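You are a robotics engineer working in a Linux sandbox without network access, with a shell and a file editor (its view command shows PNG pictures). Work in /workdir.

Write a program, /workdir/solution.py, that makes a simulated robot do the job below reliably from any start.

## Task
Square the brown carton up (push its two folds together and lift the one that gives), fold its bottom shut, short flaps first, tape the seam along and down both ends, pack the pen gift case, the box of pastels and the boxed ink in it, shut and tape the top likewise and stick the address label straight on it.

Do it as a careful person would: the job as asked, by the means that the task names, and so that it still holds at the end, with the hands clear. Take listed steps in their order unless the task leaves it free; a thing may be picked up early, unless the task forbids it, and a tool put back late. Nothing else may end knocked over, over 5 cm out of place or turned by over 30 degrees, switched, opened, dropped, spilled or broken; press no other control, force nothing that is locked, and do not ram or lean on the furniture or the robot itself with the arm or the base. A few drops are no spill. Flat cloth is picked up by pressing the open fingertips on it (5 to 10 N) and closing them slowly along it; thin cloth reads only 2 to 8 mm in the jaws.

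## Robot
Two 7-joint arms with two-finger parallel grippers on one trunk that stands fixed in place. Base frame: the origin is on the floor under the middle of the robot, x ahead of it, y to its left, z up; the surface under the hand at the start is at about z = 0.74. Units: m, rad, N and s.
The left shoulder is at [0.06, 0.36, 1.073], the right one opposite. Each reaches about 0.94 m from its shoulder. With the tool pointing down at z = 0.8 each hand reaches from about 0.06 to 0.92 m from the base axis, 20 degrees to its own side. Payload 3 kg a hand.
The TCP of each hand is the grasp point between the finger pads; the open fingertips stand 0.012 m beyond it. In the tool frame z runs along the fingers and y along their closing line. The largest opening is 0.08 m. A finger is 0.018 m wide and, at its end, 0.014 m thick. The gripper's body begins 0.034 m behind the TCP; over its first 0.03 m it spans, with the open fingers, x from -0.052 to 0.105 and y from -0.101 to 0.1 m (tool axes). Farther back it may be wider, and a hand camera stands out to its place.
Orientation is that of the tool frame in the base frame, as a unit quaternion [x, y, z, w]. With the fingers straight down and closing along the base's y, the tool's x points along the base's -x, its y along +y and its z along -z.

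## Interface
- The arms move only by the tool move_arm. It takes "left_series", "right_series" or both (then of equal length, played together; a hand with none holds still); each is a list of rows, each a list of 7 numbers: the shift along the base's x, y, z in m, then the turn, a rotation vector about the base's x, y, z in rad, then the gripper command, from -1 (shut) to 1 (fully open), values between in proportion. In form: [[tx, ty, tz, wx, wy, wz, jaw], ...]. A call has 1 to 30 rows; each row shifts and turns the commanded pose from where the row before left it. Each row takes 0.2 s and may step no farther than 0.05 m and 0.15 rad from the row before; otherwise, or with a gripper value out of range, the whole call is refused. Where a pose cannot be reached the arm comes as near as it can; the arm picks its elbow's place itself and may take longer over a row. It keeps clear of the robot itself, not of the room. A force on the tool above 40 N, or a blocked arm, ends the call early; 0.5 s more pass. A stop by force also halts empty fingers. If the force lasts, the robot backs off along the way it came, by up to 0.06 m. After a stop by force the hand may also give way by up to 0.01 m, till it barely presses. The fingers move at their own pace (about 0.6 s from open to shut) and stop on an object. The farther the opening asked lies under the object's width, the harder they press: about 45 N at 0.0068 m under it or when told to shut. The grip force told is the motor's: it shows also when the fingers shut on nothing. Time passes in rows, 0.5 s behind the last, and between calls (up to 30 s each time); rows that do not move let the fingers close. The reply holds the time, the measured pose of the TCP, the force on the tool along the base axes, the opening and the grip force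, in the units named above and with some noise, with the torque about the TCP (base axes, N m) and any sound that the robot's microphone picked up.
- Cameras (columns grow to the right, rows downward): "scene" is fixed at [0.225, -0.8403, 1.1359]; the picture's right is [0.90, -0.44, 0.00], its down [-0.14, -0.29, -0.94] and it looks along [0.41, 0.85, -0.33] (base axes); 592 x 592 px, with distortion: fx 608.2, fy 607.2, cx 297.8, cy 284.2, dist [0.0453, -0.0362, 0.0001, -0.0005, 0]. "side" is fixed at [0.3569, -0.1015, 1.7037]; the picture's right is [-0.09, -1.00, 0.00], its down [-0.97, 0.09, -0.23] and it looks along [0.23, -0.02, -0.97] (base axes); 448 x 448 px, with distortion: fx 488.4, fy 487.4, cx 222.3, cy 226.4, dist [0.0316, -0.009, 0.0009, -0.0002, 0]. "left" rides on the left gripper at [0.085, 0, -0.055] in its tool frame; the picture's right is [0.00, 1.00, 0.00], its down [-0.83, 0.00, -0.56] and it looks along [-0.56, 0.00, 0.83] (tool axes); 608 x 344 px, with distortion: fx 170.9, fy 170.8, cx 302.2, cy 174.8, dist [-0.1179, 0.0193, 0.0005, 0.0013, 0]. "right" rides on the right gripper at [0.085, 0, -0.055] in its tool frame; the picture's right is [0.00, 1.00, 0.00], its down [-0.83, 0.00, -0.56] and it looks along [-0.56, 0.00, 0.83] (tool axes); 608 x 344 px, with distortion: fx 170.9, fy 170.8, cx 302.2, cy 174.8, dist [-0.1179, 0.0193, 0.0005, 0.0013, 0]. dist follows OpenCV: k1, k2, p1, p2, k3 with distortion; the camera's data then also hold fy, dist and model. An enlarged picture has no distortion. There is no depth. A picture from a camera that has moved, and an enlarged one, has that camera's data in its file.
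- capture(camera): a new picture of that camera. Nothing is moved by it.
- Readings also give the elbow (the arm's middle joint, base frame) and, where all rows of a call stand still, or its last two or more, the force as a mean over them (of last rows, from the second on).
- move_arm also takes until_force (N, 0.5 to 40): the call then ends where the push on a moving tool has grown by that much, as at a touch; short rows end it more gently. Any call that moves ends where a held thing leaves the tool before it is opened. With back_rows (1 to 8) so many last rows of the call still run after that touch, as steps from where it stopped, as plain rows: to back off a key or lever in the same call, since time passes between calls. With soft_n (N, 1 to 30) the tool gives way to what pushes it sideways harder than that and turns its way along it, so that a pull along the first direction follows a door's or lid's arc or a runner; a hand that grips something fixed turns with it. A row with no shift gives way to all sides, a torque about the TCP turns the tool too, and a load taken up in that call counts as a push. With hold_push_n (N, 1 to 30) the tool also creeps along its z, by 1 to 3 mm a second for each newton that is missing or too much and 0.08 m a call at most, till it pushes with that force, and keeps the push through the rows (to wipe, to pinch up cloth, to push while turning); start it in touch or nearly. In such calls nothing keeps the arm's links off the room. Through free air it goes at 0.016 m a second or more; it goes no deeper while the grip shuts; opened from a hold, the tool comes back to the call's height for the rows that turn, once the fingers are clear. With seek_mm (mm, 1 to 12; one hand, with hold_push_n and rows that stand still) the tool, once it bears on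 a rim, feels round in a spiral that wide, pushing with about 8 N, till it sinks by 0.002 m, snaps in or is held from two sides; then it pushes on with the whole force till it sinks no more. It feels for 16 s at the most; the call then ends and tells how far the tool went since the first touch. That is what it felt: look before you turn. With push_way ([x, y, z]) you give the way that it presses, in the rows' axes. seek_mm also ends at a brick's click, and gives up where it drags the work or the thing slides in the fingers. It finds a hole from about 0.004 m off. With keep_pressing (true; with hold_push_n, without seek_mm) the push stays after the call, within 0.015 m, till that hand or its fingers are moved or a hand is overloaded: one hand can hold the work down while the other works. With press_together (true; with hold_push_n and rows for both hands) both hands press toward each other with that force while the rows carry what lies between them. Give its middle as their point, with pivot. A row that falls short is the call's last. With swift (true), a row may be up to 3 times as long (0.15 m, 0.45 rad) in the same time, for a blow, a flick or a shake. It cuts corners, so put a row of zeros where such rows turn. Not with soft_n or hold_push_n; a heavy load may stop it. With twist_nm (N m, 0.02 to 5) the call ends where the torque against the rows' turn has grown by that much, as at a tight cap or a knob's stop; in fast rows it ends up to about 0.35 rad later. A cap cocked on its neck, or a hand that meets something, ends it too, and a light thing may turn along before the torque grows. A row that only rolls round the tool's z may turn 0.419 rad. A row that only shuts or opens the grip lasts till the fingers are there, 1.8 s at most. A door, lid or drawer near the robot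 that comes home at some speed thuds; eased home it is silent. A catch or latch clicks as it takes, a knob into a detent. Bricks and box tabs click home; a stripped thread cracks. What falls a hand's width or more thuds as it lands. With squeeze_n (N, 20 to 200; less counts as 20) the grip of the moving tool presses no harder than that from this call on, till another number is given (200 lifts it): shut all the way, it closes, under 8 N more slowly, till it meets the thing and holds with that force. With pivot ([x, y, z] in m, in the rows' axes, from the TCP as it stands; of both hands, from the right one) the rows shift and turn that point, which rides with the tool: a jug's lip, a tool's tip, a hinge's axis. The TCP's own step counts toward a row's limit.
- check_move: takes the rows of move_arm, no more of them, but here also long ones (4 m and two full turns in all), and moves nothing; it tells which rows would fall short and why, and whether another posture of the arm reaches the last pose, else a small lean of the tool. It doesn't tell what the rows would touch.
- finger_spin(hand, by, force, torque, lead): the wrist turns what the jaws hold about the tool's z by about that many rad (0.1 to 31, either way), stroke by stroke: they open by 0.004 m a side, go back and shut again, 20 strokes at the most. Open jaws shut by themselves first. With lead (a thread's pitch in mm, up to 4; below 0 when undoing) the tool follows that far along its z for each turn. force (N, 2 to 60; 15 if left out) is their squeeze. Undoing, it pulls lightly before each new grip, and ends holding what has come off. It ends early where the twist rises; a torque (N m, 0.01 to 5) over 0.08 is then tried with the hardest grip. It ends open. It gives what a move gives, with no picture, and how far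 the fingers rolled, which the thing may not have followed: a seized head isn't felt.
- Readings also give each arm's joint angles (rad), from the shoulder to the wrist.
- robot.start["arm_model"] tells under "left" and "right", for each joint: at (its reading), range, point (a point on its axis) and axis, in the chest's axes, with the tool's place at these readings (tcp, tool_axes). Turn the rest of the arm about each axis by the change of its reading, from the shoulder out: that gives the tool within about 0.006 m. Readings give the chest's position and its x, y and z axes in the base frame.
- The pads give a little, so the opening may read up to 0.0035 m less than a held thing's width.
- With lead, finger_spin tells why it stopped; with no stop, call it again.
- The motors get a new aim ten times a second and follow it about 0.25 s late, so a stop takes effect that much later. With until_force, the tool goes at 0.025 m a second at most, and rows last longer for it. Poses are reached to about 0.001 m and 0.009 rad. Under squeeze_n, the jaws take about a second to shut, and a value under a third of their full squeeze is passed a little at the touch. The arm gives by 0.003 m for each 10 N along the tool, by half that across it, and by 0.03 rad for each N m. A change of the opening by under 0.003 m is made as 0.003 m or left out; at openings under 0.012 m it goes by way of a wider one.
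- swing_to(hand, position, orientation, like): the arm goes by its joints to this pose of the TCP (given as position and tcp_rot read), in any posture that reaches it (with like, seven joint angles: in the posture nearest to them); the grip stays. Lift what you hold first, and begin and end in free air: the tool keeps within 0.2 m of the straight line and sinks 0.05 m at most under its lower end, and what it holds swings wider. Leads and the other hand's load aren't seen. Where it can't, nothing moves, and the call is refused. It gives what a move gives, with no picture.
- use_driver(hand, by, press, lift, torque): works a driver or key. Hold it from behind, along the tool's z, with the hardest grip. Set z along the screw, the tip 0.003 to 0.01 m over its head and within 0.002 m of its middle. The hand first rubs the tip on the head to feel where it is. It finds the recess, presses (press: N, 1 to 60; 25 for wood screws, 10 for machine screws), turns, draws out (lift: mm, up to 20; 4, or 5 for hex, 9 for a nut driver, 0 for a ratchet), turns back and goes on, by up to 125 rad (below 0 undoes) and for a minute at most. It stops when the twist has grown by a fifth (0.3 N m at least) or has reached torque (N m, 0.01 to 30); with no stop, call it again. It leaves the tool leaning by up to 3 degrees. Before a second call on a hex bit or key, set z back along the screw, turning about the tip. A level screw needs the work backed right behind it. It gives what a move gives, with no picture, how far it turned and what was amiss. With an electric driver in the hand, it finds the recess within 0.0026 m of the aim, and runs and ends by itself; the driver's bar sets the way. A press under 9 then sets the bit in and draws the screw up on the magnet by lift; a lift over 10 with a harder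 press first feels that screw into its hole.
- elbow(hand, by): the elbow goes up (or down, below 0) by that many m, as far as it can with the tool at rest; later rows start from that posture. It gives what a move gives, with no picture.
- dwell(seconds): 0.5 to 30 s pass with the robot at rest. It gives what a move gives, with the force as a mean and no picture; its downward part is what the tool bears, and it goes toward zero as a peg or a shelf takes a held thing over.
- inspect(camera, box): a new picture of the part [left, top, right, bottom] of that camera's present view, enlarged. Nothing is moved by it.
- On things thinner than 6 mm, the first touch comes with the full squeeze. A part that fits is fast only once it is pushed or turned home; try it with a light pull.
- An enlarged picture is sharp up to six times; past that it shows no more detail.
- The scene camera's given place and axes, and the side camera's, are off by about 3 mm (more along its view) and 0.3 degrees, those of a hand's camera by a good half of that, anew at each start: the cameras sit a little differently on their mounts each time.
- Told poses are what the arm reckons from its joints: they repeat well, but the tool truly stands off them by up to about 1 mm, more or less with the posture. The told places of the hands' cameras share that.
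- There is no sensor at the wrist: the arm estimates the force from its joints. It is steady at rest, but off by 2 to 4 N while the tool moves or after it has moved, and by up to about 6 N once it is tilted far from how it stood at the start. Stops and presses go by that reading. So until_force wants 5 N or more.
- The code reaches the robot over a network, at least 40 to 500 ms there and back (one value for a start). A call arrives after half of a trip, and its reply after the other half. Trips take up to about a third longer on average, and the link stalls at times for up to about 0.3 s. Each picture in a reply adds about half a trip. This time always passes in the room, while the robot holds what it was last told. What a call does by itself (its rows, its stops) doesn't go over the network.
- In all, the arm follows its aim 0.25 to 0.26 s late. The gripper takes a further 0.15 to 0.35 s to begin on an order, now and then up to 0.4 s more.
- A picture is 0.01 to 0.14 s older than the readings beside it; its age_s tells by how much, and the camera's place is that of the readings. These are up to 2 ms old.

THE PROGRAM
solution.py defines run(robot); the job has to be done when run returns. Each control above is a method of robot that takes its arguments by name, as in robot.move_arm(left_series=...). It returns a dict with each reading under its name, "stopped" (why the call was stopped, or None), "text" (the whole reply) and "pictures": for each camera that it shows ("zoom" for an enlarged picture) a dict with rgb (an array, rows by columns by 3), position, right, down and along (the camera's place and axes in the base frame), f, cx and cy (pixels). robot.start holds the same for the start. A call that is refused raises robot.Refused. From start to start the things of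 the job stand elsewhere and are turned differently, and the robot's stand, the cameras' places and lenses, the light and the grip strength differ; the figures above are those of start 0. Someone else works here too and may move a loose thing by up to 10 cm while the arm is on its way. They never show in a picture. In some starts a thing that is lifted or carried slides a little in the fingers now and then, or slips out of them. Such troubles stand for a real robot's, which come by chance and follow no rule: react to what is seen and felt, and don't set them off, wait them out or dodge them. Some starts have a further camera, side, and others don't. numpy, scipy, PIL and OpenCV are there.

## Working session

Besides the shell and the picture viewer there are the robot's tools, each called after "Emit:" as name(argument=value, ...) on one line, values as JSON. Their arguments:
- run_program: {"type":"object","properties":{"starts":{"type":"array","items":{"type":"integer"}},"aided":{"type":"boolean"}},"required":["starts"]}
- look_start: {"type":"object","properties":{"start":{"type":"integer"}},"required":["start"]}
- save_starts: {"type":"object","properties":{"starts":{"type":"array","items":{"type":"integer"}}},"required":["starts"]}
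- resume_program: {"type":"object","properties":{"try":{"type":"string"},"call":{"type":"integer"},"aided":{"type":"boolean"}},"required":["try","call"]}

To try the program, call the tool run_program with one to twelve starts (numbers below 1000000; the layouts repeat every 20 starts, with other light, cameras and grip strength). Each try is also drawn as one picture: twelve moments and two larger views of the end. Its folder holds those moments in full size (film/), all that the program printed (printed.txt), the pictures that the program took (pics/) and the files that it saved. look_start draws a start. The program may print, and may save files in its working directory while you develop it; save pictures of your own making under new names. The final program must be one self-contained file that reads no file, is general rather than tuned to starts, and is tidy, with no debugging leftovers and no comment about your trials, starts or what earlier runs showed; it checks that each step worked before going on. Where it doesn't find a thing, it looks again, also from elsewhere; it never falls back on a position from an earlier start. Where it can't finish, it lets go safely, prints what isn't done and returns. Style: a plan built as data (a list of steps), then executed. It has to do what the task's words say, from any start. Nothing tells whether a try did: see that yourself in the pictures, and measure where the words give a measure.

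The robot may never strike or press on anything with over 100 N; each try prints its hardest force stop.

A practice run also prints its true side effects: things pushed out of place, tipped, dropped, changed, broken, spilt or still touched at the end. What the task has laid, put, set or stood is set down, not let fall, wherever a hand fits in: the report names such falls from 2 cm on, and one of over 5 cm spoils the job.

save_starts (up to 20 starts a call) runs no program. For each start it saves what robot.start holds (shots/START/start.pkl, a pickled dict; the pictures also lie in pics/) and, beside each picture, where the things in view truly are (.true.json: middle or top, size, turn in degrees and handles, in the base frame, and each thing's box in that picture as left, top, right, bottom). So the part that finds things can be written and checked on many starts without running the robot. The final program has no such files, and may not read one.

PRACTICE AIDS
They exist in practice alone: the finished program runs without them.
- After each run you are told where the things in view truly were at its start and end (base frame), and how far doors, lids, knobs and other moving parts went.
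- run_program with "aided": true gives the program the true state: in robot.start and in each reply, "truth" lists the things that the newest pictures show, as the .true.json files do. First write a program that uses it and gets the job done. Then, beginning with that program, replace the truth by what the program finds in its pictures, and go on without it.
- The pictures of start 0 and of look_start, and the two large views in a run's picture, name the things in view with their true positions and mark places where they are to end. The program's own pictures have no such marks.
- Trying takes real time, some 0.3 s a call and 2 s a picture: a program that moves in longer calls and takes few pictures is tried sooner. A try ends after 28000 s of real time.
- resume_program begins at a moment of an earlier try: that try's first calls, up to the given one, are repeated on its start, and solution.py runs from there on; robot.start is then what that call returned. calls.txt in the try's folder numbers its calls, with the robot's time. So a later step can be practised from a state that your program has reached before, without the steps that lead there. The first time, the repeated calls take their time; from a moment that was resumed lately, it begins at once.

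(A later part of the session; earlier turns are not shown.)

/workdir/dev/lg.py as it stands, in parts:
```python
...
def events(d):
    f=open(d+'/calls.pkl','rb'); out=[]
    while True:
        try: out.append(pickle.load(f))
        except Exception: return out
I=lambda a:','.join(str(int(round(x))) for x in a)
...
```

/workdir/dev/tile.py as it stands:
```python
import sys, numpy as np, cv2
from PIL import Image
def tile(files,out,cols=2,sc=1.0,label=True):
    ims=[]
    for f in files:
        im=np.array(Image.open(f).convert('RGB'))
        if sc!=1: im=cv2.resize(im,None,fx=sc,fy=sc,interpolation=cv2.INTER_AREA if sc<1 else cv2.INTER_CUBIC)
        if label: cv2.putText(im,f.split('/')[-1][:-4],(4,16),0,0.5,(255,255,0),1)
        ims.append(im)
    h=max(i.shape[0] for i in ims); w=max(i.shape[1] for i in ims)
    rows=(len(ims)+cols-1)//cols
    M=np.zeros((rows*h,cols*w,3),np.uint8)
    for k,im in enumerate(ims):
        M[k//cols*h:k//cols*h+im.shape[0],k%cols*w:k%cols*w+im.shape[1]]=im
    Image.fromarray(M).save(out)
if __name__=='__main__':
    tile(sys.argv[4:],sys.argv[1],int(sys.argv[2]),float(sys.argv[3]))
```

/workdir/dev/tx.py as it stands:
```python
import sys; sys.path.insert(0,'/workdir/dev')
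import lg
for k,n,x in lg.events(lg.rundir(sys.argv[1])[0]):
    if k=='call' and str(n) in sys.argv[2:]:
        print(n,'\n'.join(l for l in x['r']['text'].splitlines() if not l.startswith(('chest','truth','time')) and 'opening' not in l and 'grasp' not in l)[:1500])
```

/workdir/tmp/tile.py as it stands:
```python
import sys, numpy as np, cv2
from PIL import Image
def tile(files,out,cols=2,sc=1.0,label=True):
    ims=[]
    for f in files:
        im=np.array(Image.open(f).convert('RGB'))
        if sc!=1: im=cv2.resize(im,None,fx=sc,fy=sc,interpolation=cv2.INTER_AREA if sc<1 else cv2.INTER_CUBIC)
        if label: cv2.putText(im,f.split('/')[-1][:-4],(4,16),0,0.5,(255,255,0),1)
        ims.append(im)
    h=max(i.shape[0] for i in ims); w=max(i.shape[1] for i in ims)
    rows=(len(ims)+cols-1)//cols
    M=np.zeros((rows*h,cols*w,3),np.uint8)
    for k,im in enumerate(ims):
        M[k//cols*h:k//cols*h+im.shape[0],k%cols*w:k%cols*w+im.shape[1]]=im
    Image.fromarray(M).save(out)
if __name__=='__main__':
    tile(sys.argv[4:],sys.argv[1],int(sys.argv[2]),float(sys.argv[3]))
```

View /workdir/runs/140_start163/film.png

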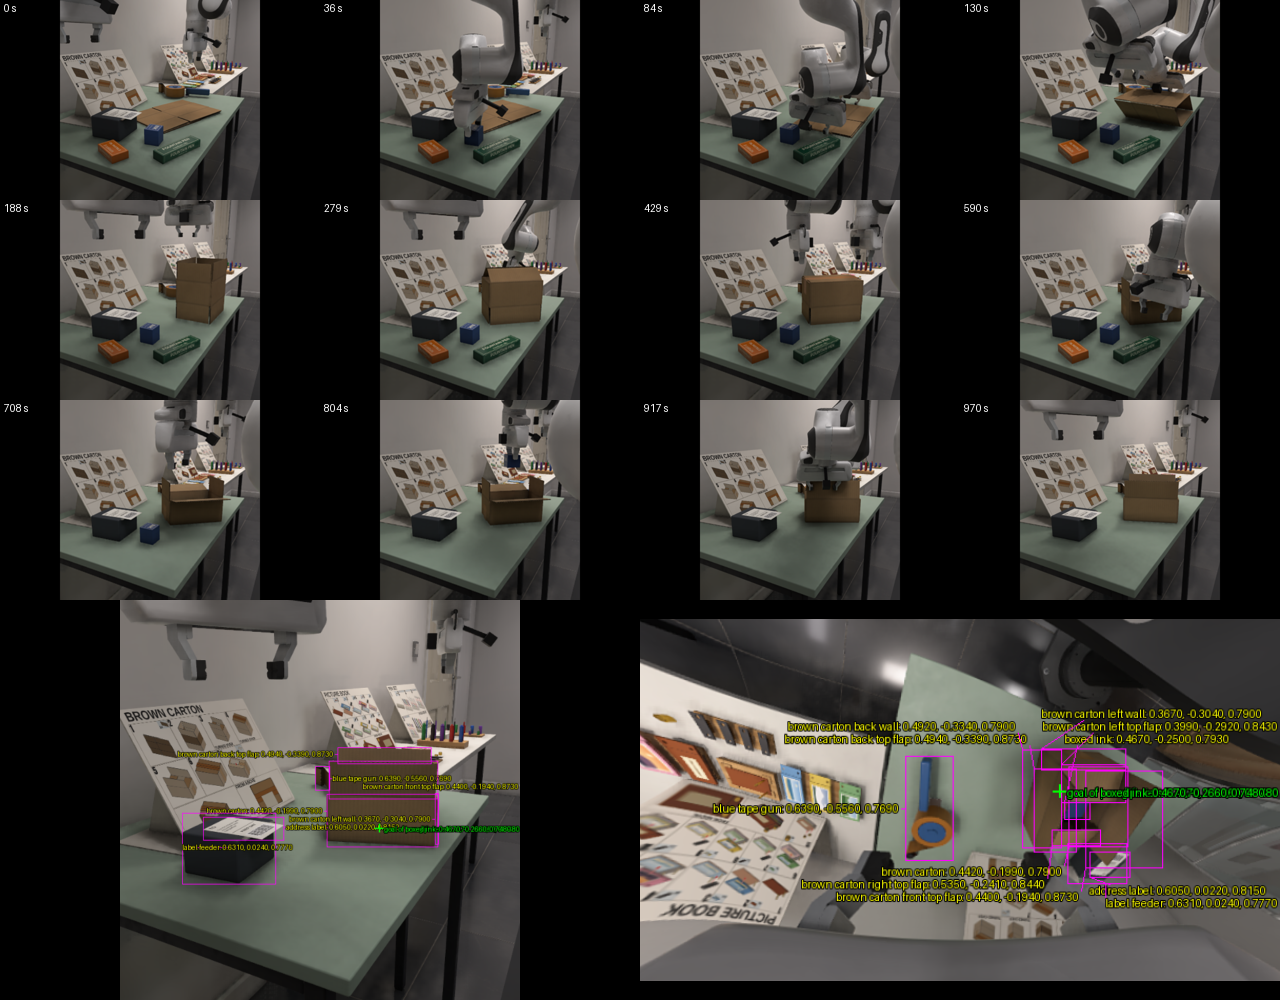

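```bash
cd /workdir && python dev/lg.py 140_start163 391 420 | cut -c1-260; echo; python dev/lg.py 140_start161 -e | grep -n "step (1[567]"; 
```

```text
== /workdir/runs/140_start163
## 391 [819] step (15, "fold the top's short flaps")
   391 observe True (.462,-.249,220.3) (90.6,(-76.7,-77.5))
392 [824] travel:577<fold_short_flaps |L 567,-146,1079 F-1,-2,-1 |R 344,-335,1080 F0,2,1
393 [826] fold_short_flaps:1648 |L 567,-147,944 F-1,-2,0 |R 345,-335,948 F-1,0,3
394 [828] fold_short_flaps:1649 |L 564,-149,895 F1,0,-1 |R 347,-332,898 F-2,1,1
395 [833] fold_short_flaps:1650 |L 543,-168,826 F-3,-2,4 |R 369,-315,829 F1,2,3
396 [835] fold_short_flaps:1651 |L 543,-169,827 F-4,-1,2 |R 368,-316,827 F0,2,4 STOP row 5 (right hand): F changed by as much as 
397 [847] fold_short_flaps:1652 dwell
398 [851] fold_short_flaps:1653 |L 542,-165,961 F0,-1,-5 |R 368,-315,968 F0,1,0
399 [852] rise:559<travel |L 542,-166,1110 F1,0,-1 |R 368,-314,1110 F0,1,0
400 [857] travel:577<observe |L 462,-89,1110 F-2,0,0 |R 461,-408,1109 F-2,0,1
   402 observe True (.461,-.248,220.1) (91.2,(-77.2,-77.6))
## 402 [857] step (16, "fold the top's long flaps")
   402 observe True (.461,-.248,220.1) (91.2,(-77.2,-77.7))
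403 [860] travel:577<fold_long_flaps |L 386,-98,1080 F1,-2,-2 |R 537,-399,1080 F-2,1,1
404 [862] fold_long_flaps:1661 |L 386,-97,878 F1,-1,-2 |R 536,-400,878 F-2,2,2
405 [864] fold_long_flaps:1662 |L 386,-98,829 F1,-2,-2 |R 537,-400,829 F-1,0,2
406 [871] fold_long_flaps:1663 |L 444,-170,892 F-5,4,-2 |R 481,-333,901 F2,-3,1 STOP row 30 (left hand): F passed its limit at 52
407 [872] fold_long_flaps:1663 |L 444,-171,890 F-4,6,0 |R 481,-333,900 F3,-3,2 STOP row 4 (left hand): F passed its limit at 56 
## 407 [872] trouble ("fold the top's long flaps", 'stopped in row 4 (left hand): the force on the tool passed its limit at 56 N (the readings are from after the stop); the commanded pose is now the measured one')
409 [874] back_off:1857 |L 436,-160,927 F-2,-2,-5 |R 489,-344,938 F0,2,2
410 [876] rise:559<back_off |L 437,-160,1081 F1,-3,-4 |R 488,-345,1080 F-1,1,2
411 [877] rise:559<travel |L 437,-160,1110 F-2,-4,-4 |R 488,-344,1110 F-3,0,0
412 [879] travel:577<observe |L 462,-88,1110 F0,-2,-2 |R 461,-408,1110 F0,2,0
   414 observe True (.471,-.263,216.0) (90.1,(-51.9,-83.4))
415 [882] travel:577<fold_long_flaps |L 407,-106,1080 F0,-1,-3 |R 535,-418,1080 F-1,1,1
416 [884] fold_long_flaps:1661 |L 406,-106,879 F0,-1,-2 |R 536,-418,879 F0,2,1
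417 [887] fold_long_flaps:1662 |L 407,-106,829 F0,1,-2 |R 535,-418,829 F-2,1,1
418 [893] fold_long_flaps:1663 |L 460,-182,892 F-4,4,0 |R 484,-347,901 F2,-3,0 STOP row 30 (left hand): F passed its limit at 49
419 [895] fold_long_flaps:1663 |L 461,-182,888 F-3,4,-1 |R 484,-348,900 F1,-5,2 STOP row 4 (left hand): F passed its limit at 55 
## 419 [895] trouble ("fold the top's long flaps", 'stopped in row 4 (left hand): the force on the tool passed its limit at 55 N (the readings are from after the stop); the commanded pose is now the measured one')

72:## 356 [752] step (15, "fold the top's short flaps")
75:## 367 [792] step (16, "fold the top's long flaps")
78:## 378 [825] step (17, 'tape the top')
```

```bash
cd /workdir && ls runs/140_start163/film; python dev/tx.py 140_start163 405 406 407 | cut -c1-300; for r in 140_start160 140_start161 140_start162 140_start167 140_start170 140_start171 140_start172 140_start174 140_start175 140_start179; do echo $r; python dev/lg.py $r | grep "fold_long_flaps:1663" | cut -c1-200; done
```

```text
00_0s.png
01_36s.png
02_84s.png
03_130s.png
04_188s.png
05_279s.png
06_429s.png
07_590s.png
08_708s.png
09_804s.png
10_917s.png
11_970s.png
405 left_position: [0.3859, -0.0976, 0.8289]
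left_tcp_rot: [0.412, 0.882, -0.095, 0.207]
left_contact_force: [0.7, -1.8, -1.8]
left_torque: [0.17, 0.02, -0.05]
left_joint angles: [1.108, 0.471, -0.312, 2.318, -1.011, -0.169, 1.025]
left_elbow: [0.178, 0.1799, 1.3189]
right_position: [0.5367, -0.3998, 0.8286]
right_tcp_rot: [0.884, -0.411, -0.203, -0.095]
right_contact_force: [-1.1, 0.4, 2.0]
right_torque: [-0.23, -0.1, 0.03]
right_joint angles: [0.059, 0.4, -0.229, 2.196, 0.461, 0.969, -2.78]
right_elbow: [0.2579, -0.3669, 1.333]
left joints allow a turn about the tool's z of: [5.061, -3.316]
right joints allow a turn about the tool's z of: [5.236, -0.873]
406 left_position: [0.4443, -0.17, 0.8922]
left_tcp_rot: [0.438, 0.881, -0.08, 0.163]
left_contact_force: [-5.0, 4.2, -1.5]
left_torque: [0.01, -0.2, -0.28]
left_joint angles: [0.501, 0.496, 0.415, 2.054, -0.576, 0.304, 0.436]
left_elbow: [0.2338, 0.2269, 1.3149]
right_position: [0.4811, -0.3326, 0.9013]
right_tcp_rot: [0.882, -0.435, -0.157, -0.088]
right_contact_force: [2.4, -2.7, 1.4]
right_torque: [-0.22, 0.23, -0.22]
right_joint angles: [0.157, 0.033, -0.182, 2.496, 0.393, 0.871, -2.545]
right_elbow: [0.153, -0.3599, 1.386]
left joints allow a turn about the tool's z of: [4.363, -2.793]
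right joints allow a turn about the tool's z of: [4.538, -1.047]
stops so far: 1, the hardest at 52 N
stopped in row 30 (left hand): the force on the tool passed its limit at 52 N (the readings are from after the stop); the commanded pose is now the measured one
407 left_position: [0.4441, -0.1708, 0.8897]
left_tcp_rot: [0.441, 0.88, -0.081, 0.16]
left_contact_force: [-3.5, 5.6, -0.3]
left_torque: [0.01, 0.09, -0.37]
left_joint angles: [0.497, 0.504, 0.421, 2.049, -0.571, 0.307, 0.422]
left_elbow: [0.2361, 0.2262, 1.313]
right_position: [0.4809, -0.3331, 0.9004]
right_tcp_rot: [0.882, -0.437, -0.152, -0.09]
right_contact_force: [2.9, -3.3, 1.8]
right_torque: [-0.08, 0.07, -0.1]
right_joint angles: [0.155, 0.028, -0.18, 2.505, 0.398, 0.855, -2.545]
right_elbow: [0.1509, -0.361, 1.3871]
left joints allow a turn about the tool's z of: [4.363, -2.793]
right joints allow a turn about the tool's z of: [4.538, -1.047]
stops so far: 2, the hardest at 56 N
stopped in row 4 (left hand): the force on the tool passed its limit at 56 N (the readings are from after the stop); the commanded pose is now the measured one
140_start160
119 [254] fold_long_flaps:1663 |L 538,-180,923 F-3,6,9 |R 513,-280,923 F2,-4,12
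358 [766] fold_long_flaps:1663 |L 531,-161,890 F-2,0,-1 |R 524,-294,890 F1,-1,3
359 [769] fold_long_flaps:1663 |L 543,-179,854 F-3,4,6 |R 513,-276,854 F0,-3,13
140_start161
130 [293] fold_long_flaps:1663 |L 474,-210,923 F-3,2,8 |R 458,-310,923 F0,-5,12
371 [806] fold_long_flaps:1663 |L 461,-197,890 F-2,2,3 |R 468,-330,889 F0,-2,1
372 [809] fold_long_flaps:1663 |L 475,-215,854 F-4,2,9 |R 454,-313,854 F0,-2,11
140_start162
132 [296] fold_long_flaps:1663 |L 521,-139,924 F-4,4,7 |R 502,-239,923 F2,-2,11
370 [817] fold_long_flaps:1663 |L 501,-122,890 F-3,-1,2 |R 508,-255,890 F5,-2,0
371 [820] fold_long_flaps:1663 |L 516,-140,854 F-5,2,8 |R 495,-239,854 F3,-4,9
140_start167
130 [278] fold_long_flaps:1663 |L 478,-212,923 F-4,2,9 |R 462,-312,923 F1,-3,9
368 [764] fold_long_flaps:1663 |L 461,-194,889 F0,2,1 |R 471,-328,889 F2,0,0
369 [767] fold_long_flaps:1663 |L 475,-211,854 F-4,4,9 |R 458,-311,854 F2,-2,10
140_start170
142 [319] fold_long_flaps:1663 |L 478,-196,924 F-6,4,10 |R 459,-295,923 F2,-2,10
402 [884] fold_long_flaps:1663 |L 466,-175,889 F-4,0,1 |R 473,-308,890 F1,-1,0
403 [887] fold_long_flaps:1663 |L 481,-192,854 F-4,4,9 |R 459,-290,854 F2,1,11
140_start171
142 [309] fold_long_flaps:1663 |L 489,-214,923 F-5,5,8 |R 472,-314,923 F1,-5,14
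387 [836] fold_long_flaps:1663 |L 476,-194,889 F-4,3,0 |R 483,-326,889 F3,-1,0
388 [839] fold_long_flaps:1663 |L 490,-210,854 F-5,3,8 |R 469,-310,854 F0,2,11
140_start172
130 [286] fold_long_flaps:1663 |L 458,-198,924 F-4,4,9 |R 442,-298,923 F2,-4,13
373 [800] fold_long_flaps:1663 |L 445,-182,890 F-3,3,1 |R 452,-314,890 F2,-3,0
374 [803] fold_long_flaps:1663 |L 460,-199,854 F-3,4,8 |R 439,-297,854 F1,-2,12
140_start174
154 [318] fold_long_flaps:1663 |L 539,-161,923 F-6,3,12 |R 512,-259,923 F2,-6,9
394 [814] fold_long_flaps:1663 |L 530,-141,890 F-2,1,3 |R 525,-274,889 F1,-4,2
395 [817] fold_long_flaps:1663 |L 542,-159,854 F-3,3,8 |R 513,-256,854 F1,-3,11
140_start175
130 [273] fold_long_flaps:1663 |L 482,-253,923 F-3,3,8 |R 457,-350,923 F-1,-2,9
390 [798] fold_long_flaps:1663 |L 469,-235,891 F0,2,0 |R 463,-367,889 F-1,-2,3
391 [800] fold_long_flaps:1663 |L 482,-253,854 F-3,3,6 |R 451,-349,854 F2,2,11
140_start179
151 [314] fold_long_flaps:1663 |L 498,-234,923 F-4,3,9 |R 472,-331,922 F2,-2,11
388 [800] fold_long_flaps:1663 |L 489,-214,889 F-1,2,1 |R 487,-345,890 F2,0,-1
389 [803] fold_long_flaps:1663 |L 502,-232,854 F-1,2,8 |R 474,-327,854 F1,0,8
```

```bash
cd /workdir && python dev/tile.py tmp/v.png 2 1 runs/140_start163/film/10_917s.png runs/140_start163/film/11_970s.png; python - <<'E'
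from PIL import Image
print(Image.open('/workdir/runs/140_start163/film/10_917s.png').size)
E
for r in 140_start160 140_start161 140_start162 140_start163 140_start167 140_start170 140_start171 140_start172 140_start174 140_start175 140_start179; do python - $r <<'E'
import sys; sys.path.insert(0,'/workdir/dev')
import lg,glob,numpy as np
d='/workdir/runs/'+sys.argv[1]
c=[(n,x) for k,n,x in lg.events(d) if k=='call' and x['chain'][0][0]=='fold_long_flaps' or k=='call' and 'fold_long_flaps' in [q[0] for q in x['chain']] and 'observe' not in [q[0] for q in x['chain']]]
c=[(n,x) for n,x in c if n>250 and 'left_position' in x['r']]
for n,x in c[2:4]:
    r=x['r']; print(d[-3:],n,'L',lg.I(np.array(r['left_position'])*1000),np.round(r['left_joint angles'],2).tolist(),lg.I(np.array(r['left_elbow'])*1000))
E
done
```

```text
(640, 400)
160 357 L 468,-70,829 [0.69, 0.5, 0.22, 2.27, 0.67, -0.09, -0.79] 220,205,1312
160 358 L 531,-161,890 [1.05, 0.58, -0.21, 1.88, 0.45, 0.34, -0.47] 194,160,1293
161 370 L 390,-112,829 [1.08, 0.47, -0.14, 2.38, -0.13, -0.16, 0.23] 171,175,1319
161 371 L 461,-197,890 [0.93, 0.52, 0.01, 1.97, -0.09, 0.26, 0.14] 196,175,1305
162 369 L 430,-38,829 [0.71, 0.42, 0.16, 2.48, 0.26, -0.21, -0.3] 205,219,1329
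162 370 L 501,-122,890 [0.94, 0.45, -0.09, 2.09, 0.2, 0.22, -0.19] 192,193,1321
167 367 L 388,-111,829 [1.06, 0.48, -0.24, 2.3, -0.92, -0.13, 0.96] 183,181,1317
167 368 L 461,-194,889 [0.6, 0.56, 0.33, 1.95, -0.56, 0.32, 0.5] 237,206,1300
171 386 L 404,-109,828 [-1.75, -0.53, 2.86, 2.19, 1.37, 0.01, -1.07] 123,139,1305
171 387 L 476,-194,889 [-1.44, -0.76, 2.33, 1.86, 1.02, 0.51, -0.59] 85,95,1262
172 372 L 374,-97,830 [1.15, 0.43, -0.2, 2.45, -0.17, -0.19, 0.29] 159,179,1326
172 373 L 445,-182,890 [0.96, 0.48, -0.01, 2.05, -0.12, 0.23, 0.18] 186,182,1316
174 393 L 467,-50,830 [0.53, 0.48, 0.29, 2.37, 0.26, -0.14, -0.48] 234,231,1318
174 394 L 530,-141,890 [0.83, 0.53, 0.0, 1.96, 0.21, 0.28, -0.33] 216,191,1305Traceback (most recent call last):
  File "<stdin>", line 4, in <module>
IndexError: list index out of range
Traceback (most recent call last):
  File "<stdin>", line 4, in <module>
IndexError: list index out of range
Traceback (most recent call last):
  File "<stdin>", line 4, in <module>
IndexError: list index out of range
Traceback (most recent call last):
  File "<stdin>", line 4, in <module>
IndexError: list index out of range
```

View /workdir/tmp/v.png

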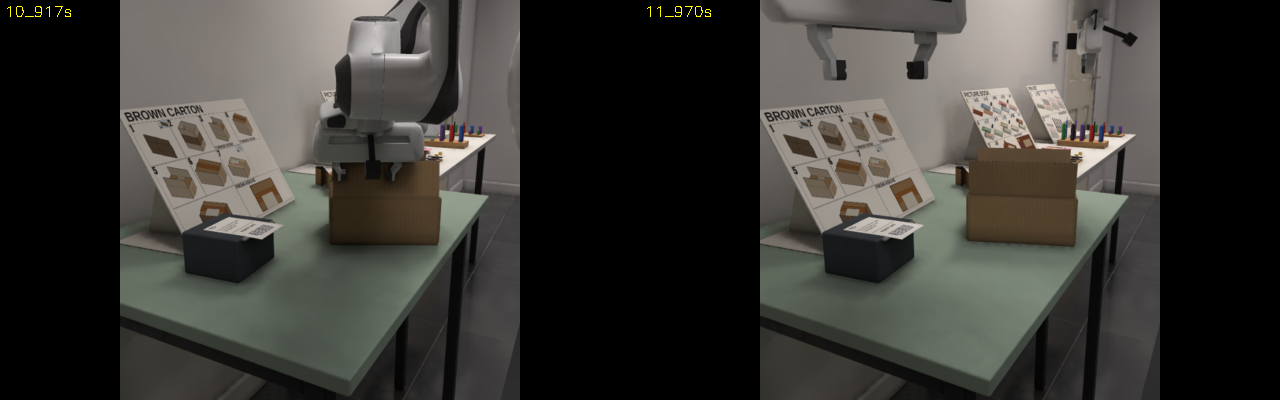

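```bash
cd /workdir && for r in 160 161 162 163 167 170 171 172 174 175 179; do echo $r; python dev/lg.py 140_start$r | grep -E "fold_short_flaps:1651|passed its limit" | cut -c1-200; done
```

```text
160
57 [109] raise_walls:1568<square_up |L 530,-170,761 F0,2,-3 |R 532,-450,870 F2,-3,1 STOP row 10 (right hand): F passed its limit at 4
59 [112] raise_walls:1572<square_up |R 532,-420,878 F-1,-5,4 STOP row 3 (right hand): F passed its limit at 40
109 [232] fold_short_flaps:1651 |L 613,-125,876 F-3,-2,2 |R 402,-278,879 F5,0,5
348 [728] fold_short_flaps:1651 |L 623,-147,815 F0,-2,0 |R 421,-289,818 F2,1,7
161
120 [270] fold_short_flaps:1651 |L 542,-151,877 F-3,-2,3 |R 344,-320,878 F2,1,3
361 [769] fold_short_flaps:1651 |L 553,-178,815 F-3,-3,2 |R 365,-335,816 F0,3,2
162
73 [149] raise_walls:1574<square_up |L 494,-25,763 F-1,1,0 STOP row 2 (right hand): F passed its limit at 40
122 [272] fold_short_flaps:1651 |L 588,-77,877 F-2,-3,4 |R 391,-247,878 F4,2,3
360 [779] fold_short_flaps:1651 |L 594,-101,816 F-2,-2,3 |R 407,-260,817 F4,3,3
163
108 [231] fold_short_flaps:1651 |L 542,-144,876 F-2,-3,3 |R 343,-311,879 F2,5,4
396 [835] fold_short_flaps:1651 |L 543,-169,827 F-4,-1,2 |R 368,-316,827 F0,2,4 STOP row 5 (right hand): F changed by as much as 
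406 [871] fold_long_flaps:1663 |L 444,-170,892 F-5,4,-2 |R 481,-333,901 F2,-3,1 STOP row 30 (left hand): F passed its limit at 52
407 [872] fold_long_flaps:1663 |L 444,-171,890 F-4,6,0 |R 481,-333,900 F3,-3,2 STOP row 4 (left hand): F passed its limit at 56 
## 407 [872] trouble ("fold the top's long flaps", 'stopped in row 4 (left hand): the force on the tool passed its limit at 56 N (the readings are from after the stop); the commanded pose is now the m
418 [893] fold_long_flaps:1663 |L 460,-182,892 F-4,4,0 |R 484,-347,901 F2,-3,0 STOP row 30 (left hand): F passed its limit at 49
419 [895] fold_long_flaps:1663 |L 461,-182,888 F-3,4,-1 |R 484,-348,900 F1,-5,2 STOP row 4 (left hand): F passed its limit at 55 
## 419 [895] trouble ("fold the top's long flaps", 'stopped in row 4 (left hand): the force on the tool passed its limit at 55 N (the readings are from after the stop); the commanded pose is now the m
430 [916] fold_long_flaps:1663 |L 463,-172,892 F-1,1,-2 |R 473,-341,901 F1,-4,2 STOP row 30 (right hand): F passed its limit at 4
431 [917] fold_long_flaps:1663 |L 464,-172,887 F-2,5,0 |R 474,-341,900 F1,-4,2 STOP row 4 (left hand): F passed its limit at 62 
## 431 [917] trouble ("fold the top's long flaps", 'stopped in row 4 (left hand): the force on the tool passed its limit at 62 N (the readings are from after the stop); the commanded pose is now the m
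442 [938] fold_long_flaps:1663 |L 476,-186,892 F-2,1,-1 |R 473,-355,901 F1,-3,3 STOP row 30 (left hand): F passed its limit at 48
443 [940] fold_long_flaps:1663 |L 475,-187,887 F-4,5,1 |R 474,-355,900 F3,-4,3 STOP row 4 (left hand): F passed its limit at 59 
## 443 [940] trouble ("fold the top's long flaps", 'stopped in row 4 (left hand): the force on the tool passed its limit at 59 N (the readings are from after the stop); the commanded pose is now the m
454 [960] fold_long_flaps:1663 |L 478,-180,893 F-4,3,0 |R 465,-348,900 F1,-3,1 STOP row 30 (left hand): F passed its limit at 49
455 [961] fold_long_flaps:1663 |L 479,-180,889 F-2,4,-2 |R 465,-348,900 F0,-5,2 STOP row 4 (left hand): F passed its limit at 54 
## 455 [961] trouble ("fold the top's long flaps", 'stopped in row 4 (left hand): the force on the tool passed its limit at 54 N (the readings are from after the stop); the commanded pose is now the m
167
120 [254] fold_short_flaps:1651 |L 544,-150,876 F-1,-1,4 |R 350,-319,880 F3,1,2
358 [729] fold_short_flaps:1651 |L 552,-172,815 F0,-4,3 |R 368,-334,817 F3,0,4
170
132 [294] fold_short_flaps:1651 |L 545,-136,876 F-4,-1,5 |R 348,-304,879 F2,4,2
392 [846] fold_short_flaps:1651 |L 558,-156,816 F-2,-1,4 |R 369,-313,817 F2,2,5
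171
132 [286] fold_short_flaps:1651 |L 557,-152,876 F-3,-2,3 |R 359,-319,880 F2,3,2
377 [799] fold_short_flaps:1651 |L 566,-173,815 F-3,-2,4 |R 380,-332,817 F2,3,1
172
120 [262] fold_short_flaps:1651 |L 525,-137,875 F-2,-2,3 |R 330,-307,879 F3,1,4
363 [762] fold_short_flaps:1651 |L 537,-161,816 F-1,-2,4 |R 349,-319,817 F2,2,5
174
95 [180] raise_walls:1574<square_up |L 526,-136,761 F0,1,2 STOP row 2 (left hand): F passed its limit at 40 
144 [294] fold_short_flaps:1651 |L 611,-109,877 F-3,0,4 |R 397,-258,879 F2,-1,2
384 [778] fold_short_flaps:1651 |L 622,-128,816 F-2,-1,5 |R 421,-270,818 F1,0,3
175
120 [250] fold_short_flaps:1651 |L 554,-196,876 F-2,-2,4 |R 343,-351,879 F1,3,4
380 [760] fold_short_flaps:1651 |L 563,-223,814 F-2,-2,3 |R 360,-363,817 F0,3,6
179
141 [292] fold_short_flaps:1651 |L 573,-180,875 F-3,-2,5 |R 360,-326,879 F4,3,2
378 [764] fold_short_flaps:1651 |L 581,-200,816 F-1,-1,3 |R 383,-345,817 F0,2,2
```

```bash
cd /workdir && cat src/b_vision.py src/d_find.py
```

```text
# ---------------------------------------------------------------- vision

# Colours are log(R/G), log(G/B) and log(brightness), less those of the table.
# Each thing has a test for its pixels and a direction in which it stands out at its outline.
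Colour = namedtuple("Colour", "test contrast")
BROWN = Colour(lambda r, b, v: (r > 0.22) & (r < 0.58) & (b > 0.05) & (b < 0.6), vec(1, 0.5, 0))
ORANGE = Colour(lambda r, b, v: (r - 0.4 * b > 0.34) & (b > 0), vec(0.5, 0.5, 0))
GREEN = Colour(lambda r, b, v: (r < -0.1) & (b > -0.1) & (v < -0.1), vec(-1.2, 0.1, -0.5))
BLUE = Colour(lambda r, b, v: (b + r < -0.29) & (b < -0.24), vec(-0.4, -0.8, -0.1))
PAPER = Colour(lambda r, b, v: (abs(r - 0.14) < 0.09) & (abs(b + 0.05) < 0.13) & (v > -0.05), vec(0.6, 0, 0.3))
PAPER_ON_CARD = PAPER._replace(contrast=vec(-0.4, -0.4, 0.3))
TABLE_GREEN = Colour(lambda r, b, v: (0.4 * b - 0.6 * r > -0.05) & (abs(r) < 0.17), vec(-1.8, 1.2, 0))
GOODS_COLOUR = {"pen case": GREEN, "pastels": ORANGE, "ink": BLUE}
PACKED_COLOUR = {"pen case": GREEN._replace(test=lambda r, b, v: r < 0.05),     # the light in the carton is reddish
                 "pastels": ORANGE._replace(test=lambda r, b, v: (r > 0.52) & (b > 0.2) & (v > -1.2)), "ink": BLUE}


def sample(image, pixels):
    """An image's values at these (column, row) places; 0 outside it."""
    flat = pixels.reshape(len(pixels), -1, 2).astype("f4")
    values = cv2.remap(image, flat, None, cv2.INTER_LINEAR)
    return values.reshape(pixels.shape[:-1] + image.shape[2:])


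class View:
    """A picture with its lens distortion taken out, as colours relative to the table's."""
    F, SIZE = 200.0, (700, 460)

    def __init__(self, picture, table_colour=None, hidden=()):
        self.position = vec(*picture["position"])
        self.axes = np.array([picture["right"], picture["down"], picture["along"]], float)
        self.centre = vec(*self.SIZE) / 2
        lens = np.array([[picture["f"], 0, picture["cx"] - 0.5], [0, picture.get("fy", picture["f"]), picture["cy"] - 0.5], [0, 0, 1]])
        plain = np.array([[self.F, 0, self.centre[0]], [0, self.F, self.centre[1]], [0, 0, 1]])
        maps = cv2.initUndistortRectifyMap(lens, vec(*picture.get("dist", [0] * 5)), None, plain, self.SIZE, cv2.CV_32FC2)[0]
        rgb = cv2.GaussianBlur(np.asarray(picture["rgb"], "f4"), (0, 0), 0.6) + 2
        logs = np.log(cv2.remap(rgb, maps, None, cv2.INTER_LINEAR, borderMode=cv2.BORDER_REPLICATE))
        colours = np.dstack([logs[..., 0] - logs[..., 1], logs[..., 1] - logs[..., 2], logs.mean(2)])
        self.valid = cv2.erode(cv2.remap(np.ones(rgb.shape[:2], "u1"), maps, None, cv2.INTER_NEAREST), np.ones((5, 5)))
        for ball in hidden:
            depth = (ball[:3] - self.position) @ self.axes[2]
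            if depth > ball[3]:
                middle = self.project(ball[:3]).clip(-9999, 9999)
                cv2.circle(self.valid, middle.astype(int), int(1.25 * self.F * ball[3] / depth), 0, -1)
        self.table_colour = self.find_table_colour(colours, table_colour)
        self.colours = (colours - self.table_colour).astype("f4")

    def find_table_colour(self, colours, known):
        """The first time it is the green that prevails in the middle of the table; later only its brightness changes."""
        if known is None:
            pixels = self.project(np.array(list(product(np.arange(0.4, 0.75, 0.005), np.arange(-0.58, 0.1, 0.005), [TABLE]))))
            seen = sample(colours.astype("f4"), pixels)[sample(self.valid, pixels) > 0]
            green = seen[:, :2] @ (-0.6, 0.4) - (seen[:, 2] < np.percentile(seen[:, 2], 15))
            return np.median(seen[green > np.percentile(green, 75)], axis=0)
        alike = (abs(colours - known) < (0.04, 0.04, 0.7)).all(2) & (self.valid > 0)
        return np.r_[known[:2], np.median(colours[alike, 2])] if alike.sum() > 1500 else known

    def project(self, points):
        seen = (points - self.position) @ self.axes.T
        return self.centre + self.F * seen[..., :2] / np.maximum(seen[..., 2:], 0.01)

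    def mask(self, colour):
        smooth = cv2.GaussianBlur(self.colours, (0, 0), 0.8)
        return (colour.test(*np.moveaxis(smooth, 2, 0)) & (self.valid > 0)).astype("f4")

    def silhouette(self, faces):
        image = np.zeros(self.valid.shape, "u1")
        for corners in self.project(faces):
            cv2.fillConvexPoly(image, np.round(16 * corners.clip(-9999, 9999)).astype("i4"), 1, shift=4)
        return image

    def outline_errors(self, faces_now, faces_nudged, colour, reach):
        """For points on the model's outline: how far the picture's edge lies outside it (pixels),
        how that changes with each nudge, how clear the edge is and how much outline the point stands for."""
        shares = np.linspace(0.06, 0.94, 10)[:, None]

        def along_edges(faces):
            corners = self.project(faces)[:, :, None]
            return (corners + shares * (np.roll(corners, -1, 1) - corners)).reshape(-1, len(shares), 2)

        points = along_edges(faces_now)
        run = points[:, -1] - points[:, 0]
        length = np.linalg.norm(run, axis=1) + 1e-9
        normal = np.repeat(run[:, ::-1] * (1, -1) / length[:, None], len(shares), 0)
        points, length = points.reshape(-1, 2), np.repeat(length, len(shares))
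        sides = sample(self.silhouette(faces_now), points[:, None] + normal[:, None] * vec(-2, 2)[:, None]).astype(int)
        normal *= (sides[:, :1] - sides[:, 1:])
        seen = sample(self.valid, points[:, None] + normal[:, None] * vec(-3, 3)[:, None]).min(1)
        keep = (sides[:, 0] != sides[:, 1]) & (seen > 0) & (length > 2)
        if keep.sum() < 8:
            return None
        points, normal = points[keep], normal[keep]
        offsets = np.arange(-reach - 1.5, reach + 1.6, 0.5)
        profile = sample((self.colours @ colour.contrast).astype("f4"), points[:, None] + normal[:, None] * offsets[:, None])
        drop, offsets = profile[:, :-4] - profile[:, 4:], offsets[2:-2]
        best = np.argmax((np.minimum(drop, 0.25) + 0.1 * drop) * np.exp(-0.4 * (offsets / reach) ** 2), 1)
        peak = np.maximum(drop, 1e-6) ** 2 * (abs(offsets - offsets[best, None]) < 1.6)
        slopes = [((along_edges(faces).reshape(-1, 2)[keep] - points) * normal).sum(1) for faces in faces_nudged]
        clearness = np.clip(drop[np.arange(len(best)), best] / 0.1, 0, 1) ** 2
        return peak @ offsets / peak.sum(1), np.stack(slopes, 1), clearness, np.minimum(length[keep], 120) / 60


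Fit = namedtuple("Fit", "spot extra score")


def fit(views, model, colour, spot, extra=(), reaches=(12, 8, 5, 3, 2, 2)):
    """Move a model (its faces, as a function of some angles) till its outline lies on the pictures' edges.

    The score is the share of the outline that found an edge.
    """
    values = vec(*spot, *extra)
    nudges = vec(0.001, 0.001, 0.5, *[1] * len(extra))
    start, score = values.copy(), 0.0

    def faces(numbers):
        return Spot(*numbers[:3]).world(model(*numbers[3:]))

    for reach in reaches:
        now, nudged = faces(values), [faces(values + nudge) for nudge in np.diag(nudges)]
        found = [view.outline_errors(now, nudged, colour, reach) for view in views]
        if not any(found):
            break
        error, slopes, clearness, share = (np.concatenate(part) for part in zip(*filter(None, found)))
        hold = np.diag([0.002] * 3 + [0.02] * len(extra))
        step = np.zeros(len(values))
        for scale in (reach, reach / 2, reach / 3):
            weight = clearness * share / (1 + ((error - slopes @ step) / scale) ** 2) ** 2
            step = np.linalg.solve(slopes.T * weight @ slopes + hold, slopes.T * weight @ error - hold @ ((values - start) / nudges))
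        values += step * nudges
        score = np.average(clearness * (abs(error - slopes @ step) < 1.6), weights=share)
    return Fit(Spot(*values[:3]), values[3:], score)


class TopView:
    """The views laid onto a level plane, as a map of the space before the robot."""
    CELL = 0.003
    XS, YS = np.arange(0.15, 1.1, CELL), np.arange(-0.95, 0.55, CELL)

    def __init__(self, views, height):
        grid = np.dstack([*np.meshgrid(self.XS, self.YS, indexing="ij"), np.full((len(self.XS), len(self.YS)), TABLE + height)])
        self.views, self.pixels = views, [view.project(grid) for view in views]
        slant = np.array([np.hypot(*np.moveaxis(grid - view.position, 2, 0)[:2]) for view in views])
        slant[np.array([sample(view.valid, pixels) for view, pixels in zip(views, self.pixels)]) == 0] = 9
        self.steepest = slant.argmin(0)

    def mask(self, colour, any_view=False):
        masks = np.array([sample(view.mask(colour), pixels) > 0.5 for view, pixels in zip(self.views, self.pixels)])
        return (masks.any(0) if any_view else np.take_along_axis(masks, self.steepest[None], 0)[0]).astype("u1")

    def patches(self, colour, close=3, thin=2, any_view=False):
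        """The (x, y) points of each patch of a colour, the largest first."""
        mask = cv2.morphologyEx(self.mask(colour, any_view), cv2.MORPH_CLOSE, np.ones((close, close)))
        _, labels, stats, _ = cv2.connectedComponentsWithStats(cv2.morphologyEx(mask, cv2.MORPH_OPEN, np.ones((thin, thin))))
        order = 1 + np.argsort(-stats[1:, cv2.CC_STAT_AREA])[:12]
        return [np.argwhere(labels == i) * self.CELL + (self.XS[0], self.YS[0]) for i in order]


def rectangle(points):
    """The smallest rectangle round the points: its spot (x along the longer side) and its sides."""
    middle, sides, yaw = cv2.minAreaRect(points.astype("f4"))
    return Spot(*middle, yaw if sides[0] >= sides[1] else yaw + 90), sorted(sides, reverse=True)


# ---------------------------------------------------------------- finding things

class Table(namedtuple("Table", "front left right")):
    """Where the table top's edges lie."""

    def inset(self, point):
        """How far a point lies inside of the nearest edge."""
        return min(point[0] - self.front, self.front + 0.6 - point[0], point[1] - self.right, self.left - point[1])

    def supports(self, point):
        return self.inset(point) > -0.025


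Thing = namedtuple("Thing", "spot size", defaults=(None,))
Carton = namedtuple("Carton", "spot shape skew long")
CLEAR = 0.5                                 # a fit with a lower score has found nothing


def best_of(fits, score=lambda found: found.score):
    found = max(fits, key=score, default=None)
    return found if found and score(found) > CLEAR else None


def symmetry(thing):
    """The least turn that leaves a thing as it was."""
    return 360 if thing.size is None else 90 if thing.size[0] == thing.size[1] else 180


def area(patch):
    return len(patch) * TopView.CELL ** 2


def find_table(views):
    patches = TopView(views, 0).patches(TABLE_GREEN, close=5, thin=7)
    if not patches or area(patches[0]) < 0.1:
        return None
    points = np.vstack([patch for patch in patches if area(patch) > 0.2 * area(patches[0])])

    def extent(axis, least):
        values, counts = np.unique(points[:, axis].round(4), return_counts=True)
        return values[counts * TopView.CELL > least][[0, -1]]

    return Table(extent(0, 0.25)[0], *extent(1, 0.12)[::-1])


def find_flat(views, table):
    """The flat carton; its x runs from the fold that the upper layer's slots are nearer to."""
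    patches = [patch for patch in TopView(views, 0.008).patches(BROWN, close=5, thin=15) if area(patch) > 0.04 and table.supports(patch.mean(0))]
    guesses = [Spot(*patch.mean(0), bearing(np.linalg.eigh(np.cov(patch.T))[1][:, 1])) for patch in patches]
    found = best_of(fit(views, lambda: FLAT_FACES, BROWN, guess.moved(yaw=yaw)) for guess in guesses for yaw in (-12, 0, 12))
    if found is None:
        return None

    def slot_darkness(spot):
        grid = np.array([[(x, y, 0.009) for y in (*np.linspace(-0.11, -0.06, 12), *np.linspace(0.06, 0.11, 12))] for x in np.arange(-0.05, -0.019, 0.001)])
        lines = [sample(view.colours[..., 2], view.project(spot.world(grid))).mean(1) for view in views]
        return sum(np.median(line) - line.min() for line in lines)

    return Thing(max(found.spot, found.spot.moved(yaw=180), key=slot_darkness))


def find_leaflet(views, table, flat):
    """The middle of the leaflet's foot; it leans back along its x."""
    top, middle = TopView(views, 0), (table.left + table.right) / 2
    green, edge = top.mask(TABLE_GREEN), []
    for column in np.flatnonzero(abs(top.YS - middle) < 0.13):
        local = flat.local(np.c_[top.XS, np.full((len(top.XS), 2), top.YS[column])])
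        free = (green[:, column] > 0) | ((abs(local[:, 0]) < FLAT_HALF + 0.012) & (abs(local[:, 1]) < OPEN_END + 0.012))
        covered = np.convolve(~free & (top.XS > table.front + 0.2), np.ones(25), "valid") > 23
        if covered.any():
            edge.append((top.XS[covered.argmax() + 1], top.YS[column] - middle))
    if len(edge) < 40:
        return None
    x, y = np.array(edge).T
    slope = np.median((x[25:] - x[:-25]) / (y[25:] - y[:-25]))
    return Spot(np.median(x - slope * y), middle, -np.degrees(np.arctan(slope)))


def label_faces(height):
    return quad(vec(-LABEL[0] / 2, -LABEL[1] / 2, height), LABEL[0] * X, LABEL[1] * Y)[None]


def find_label(views, height, where, colour=PAPER):
    """The label at this height, among the places that a test allows; its x points away from the robot."""
    patches = [patch for view in views for patch in TopView([view], height).patches(colour, thin=3)
               if np.allclose(rectangle(patch)[1], LABEL, atol=0.03) and where(patch.mean(0))]
    found = best_of(fit(views, lambda: label_faces(height), colour, rectangle(patch)[0], reaches=(6, 4, 3, 2)) for patch in patches)
    return found and found.spot._replace(yaw=nearest(found.spot.yaw, 0, 180))


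def filled(views, faces, colour):
    """The share of a model's picture that has the colour."""
    inside = [view.mask(colour)[(view.silhouette(faces) > 0) & (view.valid > 0)] for view in views]
    return np.concatenate(inside).mean() if sum(map(len, inside)) else 0.0


def spots_over(patch, size):
    """Where a box may stand that shows this patch. A sheen may have taken the colour from any side of it."""
    spots = []
    for yaw in (0, 30, 60) if size[0] == size[1] else (0, 90):
        frame = rectangle(patch)[0].moved(yaw=yaw)
        points = frame.local(np.c_[patch, patch[:, 0]])[:, :2]
        low, high = points.min(0) + vec(*size[:2]) / 2, points.max(0) - vec(*size[:2]) / 2
        choices = [[(a + b) / 2] if abs(a - b) < 0.012 else [a, b] for a, b in zip(low, high)]
        spots += [frame.moved(*place) for place in product(*choices)]
    return spots


def find_good(views, name, where):
    """A good among the places that a test allows, from the view that shows it best: on its base, or else on its side."""
    colour, (length, width, height) = GOODS_COLOUR[name], GOODS[name]
    patches = [(view, patch) for view in views for patch in TopView([view], 0.7 * height).patches(colour, close=7, thin=3)
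               if 0.12 < area(patch) / (length * width) < 4.5 and where(patch.mean(0))]

    def fitted(view, faces, guess):
        found = fit([view], lambda: faces, colour, guess, reaches=(8, 6, 4, 3, 2))
        seen = found.spot.world(faces)
        return found._replace(score=found.score * sample(view.valid, view.project(seen)).mean() * min(1.0, filled([view], seen, colour) / 0.25))

    for size, least in (((length, width, height), CLEAR), ((length, *sorted((width, height))), 0.75)):
        found = best_of(fitted(view, standing(size), guess) for view, patch in patches for guess in spots_over(patch, size))
        if found and found.score > least:
            return Thing(found.spot, size)
    return None


def find_gun(views, table):
    """The gun, lying on its side: a long blue handle with a round blue hub near one end."""
    patches = [patch for patch in TopView(views, 0.05).patches(BLUE, thin=3) if area(patch) > 0.001]
    guesses = []
    for handle, hub in product(patches, repeat=2):
        way = hub.mean(0) - handle.mean(0)
        if 0.08 < np.linalg.norm(way) < 0.16 and rectangle(hub)[1][1] > 0.055 and table.supports(hub.mean(0)):
            spot = rectangle(handle)[0]
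            guesses.append(Spot(*hub.mean(0), nearest(spot.yaw, bearing(way), 180)).moved(*-GUN_HUB[:2]))
    found = best_of(fit(views, lambda: GUN_BLUE, BLUE, guess, reaches=(8, 5, 3, 2, 2)) for guess in guesses)
    return found and Thing(found.spot)


def find_carton(views, shapes, near):
    """The squared carton, in the one of these shapes that fits best, with its skew and its long flaps' angles."""
    def fitted(shape, spot):
        def faces(skew, *long):
            return shape._replace(upper=(*long, *shape.upper[2:])).faces(skew)

        found = fit(views, faces, BROWN, spot, (shape.skew, *shape.upper[:2]))
        return found.score, Carton(found.spot, shape, found.extra[0], found.extra[1:])

    def elsewhere():
        for shape in shapes:
            spots = [Spot(*patch.mean(0), near.yaw) for patch in TopView(views, shape.middle).patches(BROWN, close=7, thin=9)]
            for spot, yaw in product([spot for spot in spots if spot.distance(near) < 0.2][:1], range(-75, 91, 15)):
                yield fitted(shape, fitted(shape, spot.moved(yaw=yaw))[1].spot)

    def score(candidate):
        return candidate[0]

    found = best_of((fitted(shape, near) for shape in shapes), score)
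    if not found or found[1].spot.distance(near) > 0.02 or score(found) < 0.65:
        found = best_of(filter(None, [found, *elsewhere()]), score)
    return found and found[1]


def tape_shows(views, carton):
    """For each stretch of the seam and for both ends, whether it is more orange than the card beside it.

    The tape shines, so a stretch need only show in one view.
    """
    top = (carton.shape.middle + SHUT_END) * Z
    lines = [*np.linspace(top - 0.1 * X, top + 0.1 * X, 32).reshape(8, 4, 3), *(top + end * HALF_L * X - np.linspace(0.01 * Z, 0.035 * Z, 4) for end in (-1, 1))]
    grid = carton.spot.world(np.array(lines)[:, :, None] + np.outer([7, -7, 12, -12, 40, -40, 50, -50], Y / 1000))
    shown = np.zeros(len(lines), bool)
    for view in views:
        tints, along = sample((view.colours @ ORANGE.contrast).astype("f4"), view.project(grid)), carton.spot.local(view.position)[0]
        facing = np.r_[[True] * 8, along < -0.17, along > 0.17] & sample(view.valid, view.project(grid)).all((1, 2))
        shown |= facing & ((tints[..., :4] - tints[..., 4:]).mean(2).min(1) > 0.07)
    return shown


# Where the left hand stands to look: ahead of a spot, to the left of it, how it turns its camera
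# to face the spot and how high. The right hand mirrors that.
WIDE = [(0, 0.25, 0, TRAVEL), (0.16, 0.27, 0, TRAVEL), (-0.06, 0.3, 25, 0.42), (0.12, 0.27, 180, TRAVEL), (0, 0.19, -35, TRAVEL)]
AROUND = [(0, 0.16, 90, 0.37), (-0.06, 0.16, 40, TRAVEL), (-0.13, 0.2, 30, 0.4)]
CLOSE = [(-0.1, 0, 0, LOW_TRAVEL), (-0.07, 0.09, 50, LOW_TRAVEL), (0, 0.13, 90, LOW_TRAVEL), (-0.14, 0.04, 10, TRAVEL),
         (-0.1, -0.08, -35, LOW_TRAVEL), (0.08, 0.04, 160, TRAVEL)]
OPPOSITE = [(-0.05, 0.2, 0, TRAVEL), (0.05, 0.2, 180, TRAVEL)]


class Eyes:
    """The hands' cameras, and what has been learnt about them."""

    def __init__(self, body):
        self.body = body
        self.table_colour = dict.fromkeys(HANDS)
        self.offset = {hand: np.zeros(3) for hand in HANDS}
        self.last, self.views = None, []

    def view(self, hand):
        hidden = np.vstack([hand_balls(self.body.pose(other)) for other in HANDS])
        view = View(self.body.call("capture", camera=hand)["pictures"][hand], self.table_colour[hand], hidden)
        view.position += self.body.pose(hand).R @ self.offset[hand]
        self.table_colour[hand] = view.table_colour
        return view

    def look(self, spot, station, hands=HANDS):
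        """The views from a station, taken anew unless the hands are still there."""
        ahead, aside, turned, height = station
        if not (self.last and self.last[:3] == (self.body.moves, station, hands) and self.last[3].distance(spot) < 0.04):
            poses = {hand: Pose(vec(spot.x + ahead, spot.y - SIDES[hand] * aside, height), down(180 + SIDES[hand] * turned), 0.08) for hand in hands}
            self.body.travel(BASE, height, **{**PARKED, **poses})
            self.views = [self.view(hand) for hand in hands]
            self.last = (self.body.moves, station, hands, spot)
        return self.views

    def look_from(self, frame, poses):
        self.body.travel(frame, **poses)
        self.body.move(frame, 0.04, **poses)
        return [self.view(hand) for hand in poses]

    def search(self, what, finder, spot, stations, hands=HANDS):
        """Look from one station after another till the finder has its thing."""
        for station in stations:
            found = finder(self.look(spot, station, hands))
            if found:
                return found
        raise Trouble(f"the {what} is not to be seen")

    def calibrate(self, flat):
        """A camera's offset shows with opposite signs when it sees the flat carton from opposite sides."""
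        first, second = ([fit([view], lambda: FLAT_FACES, BROWN, flat) for view in self.look(flat, station)] for station in OPPOSITE)
        for hand, a, b in zip(HANDS, first, second):
            offset = (a.spot.world([0, 0, 0]) - b.spot.world([0, 0, 0])) / 2
            if min(a.score, b.score) > CLEAR and np.linalg.norm(offset) < 0.008:
                self.offset[hand] += offset @ self.body.pose(hand).R
```

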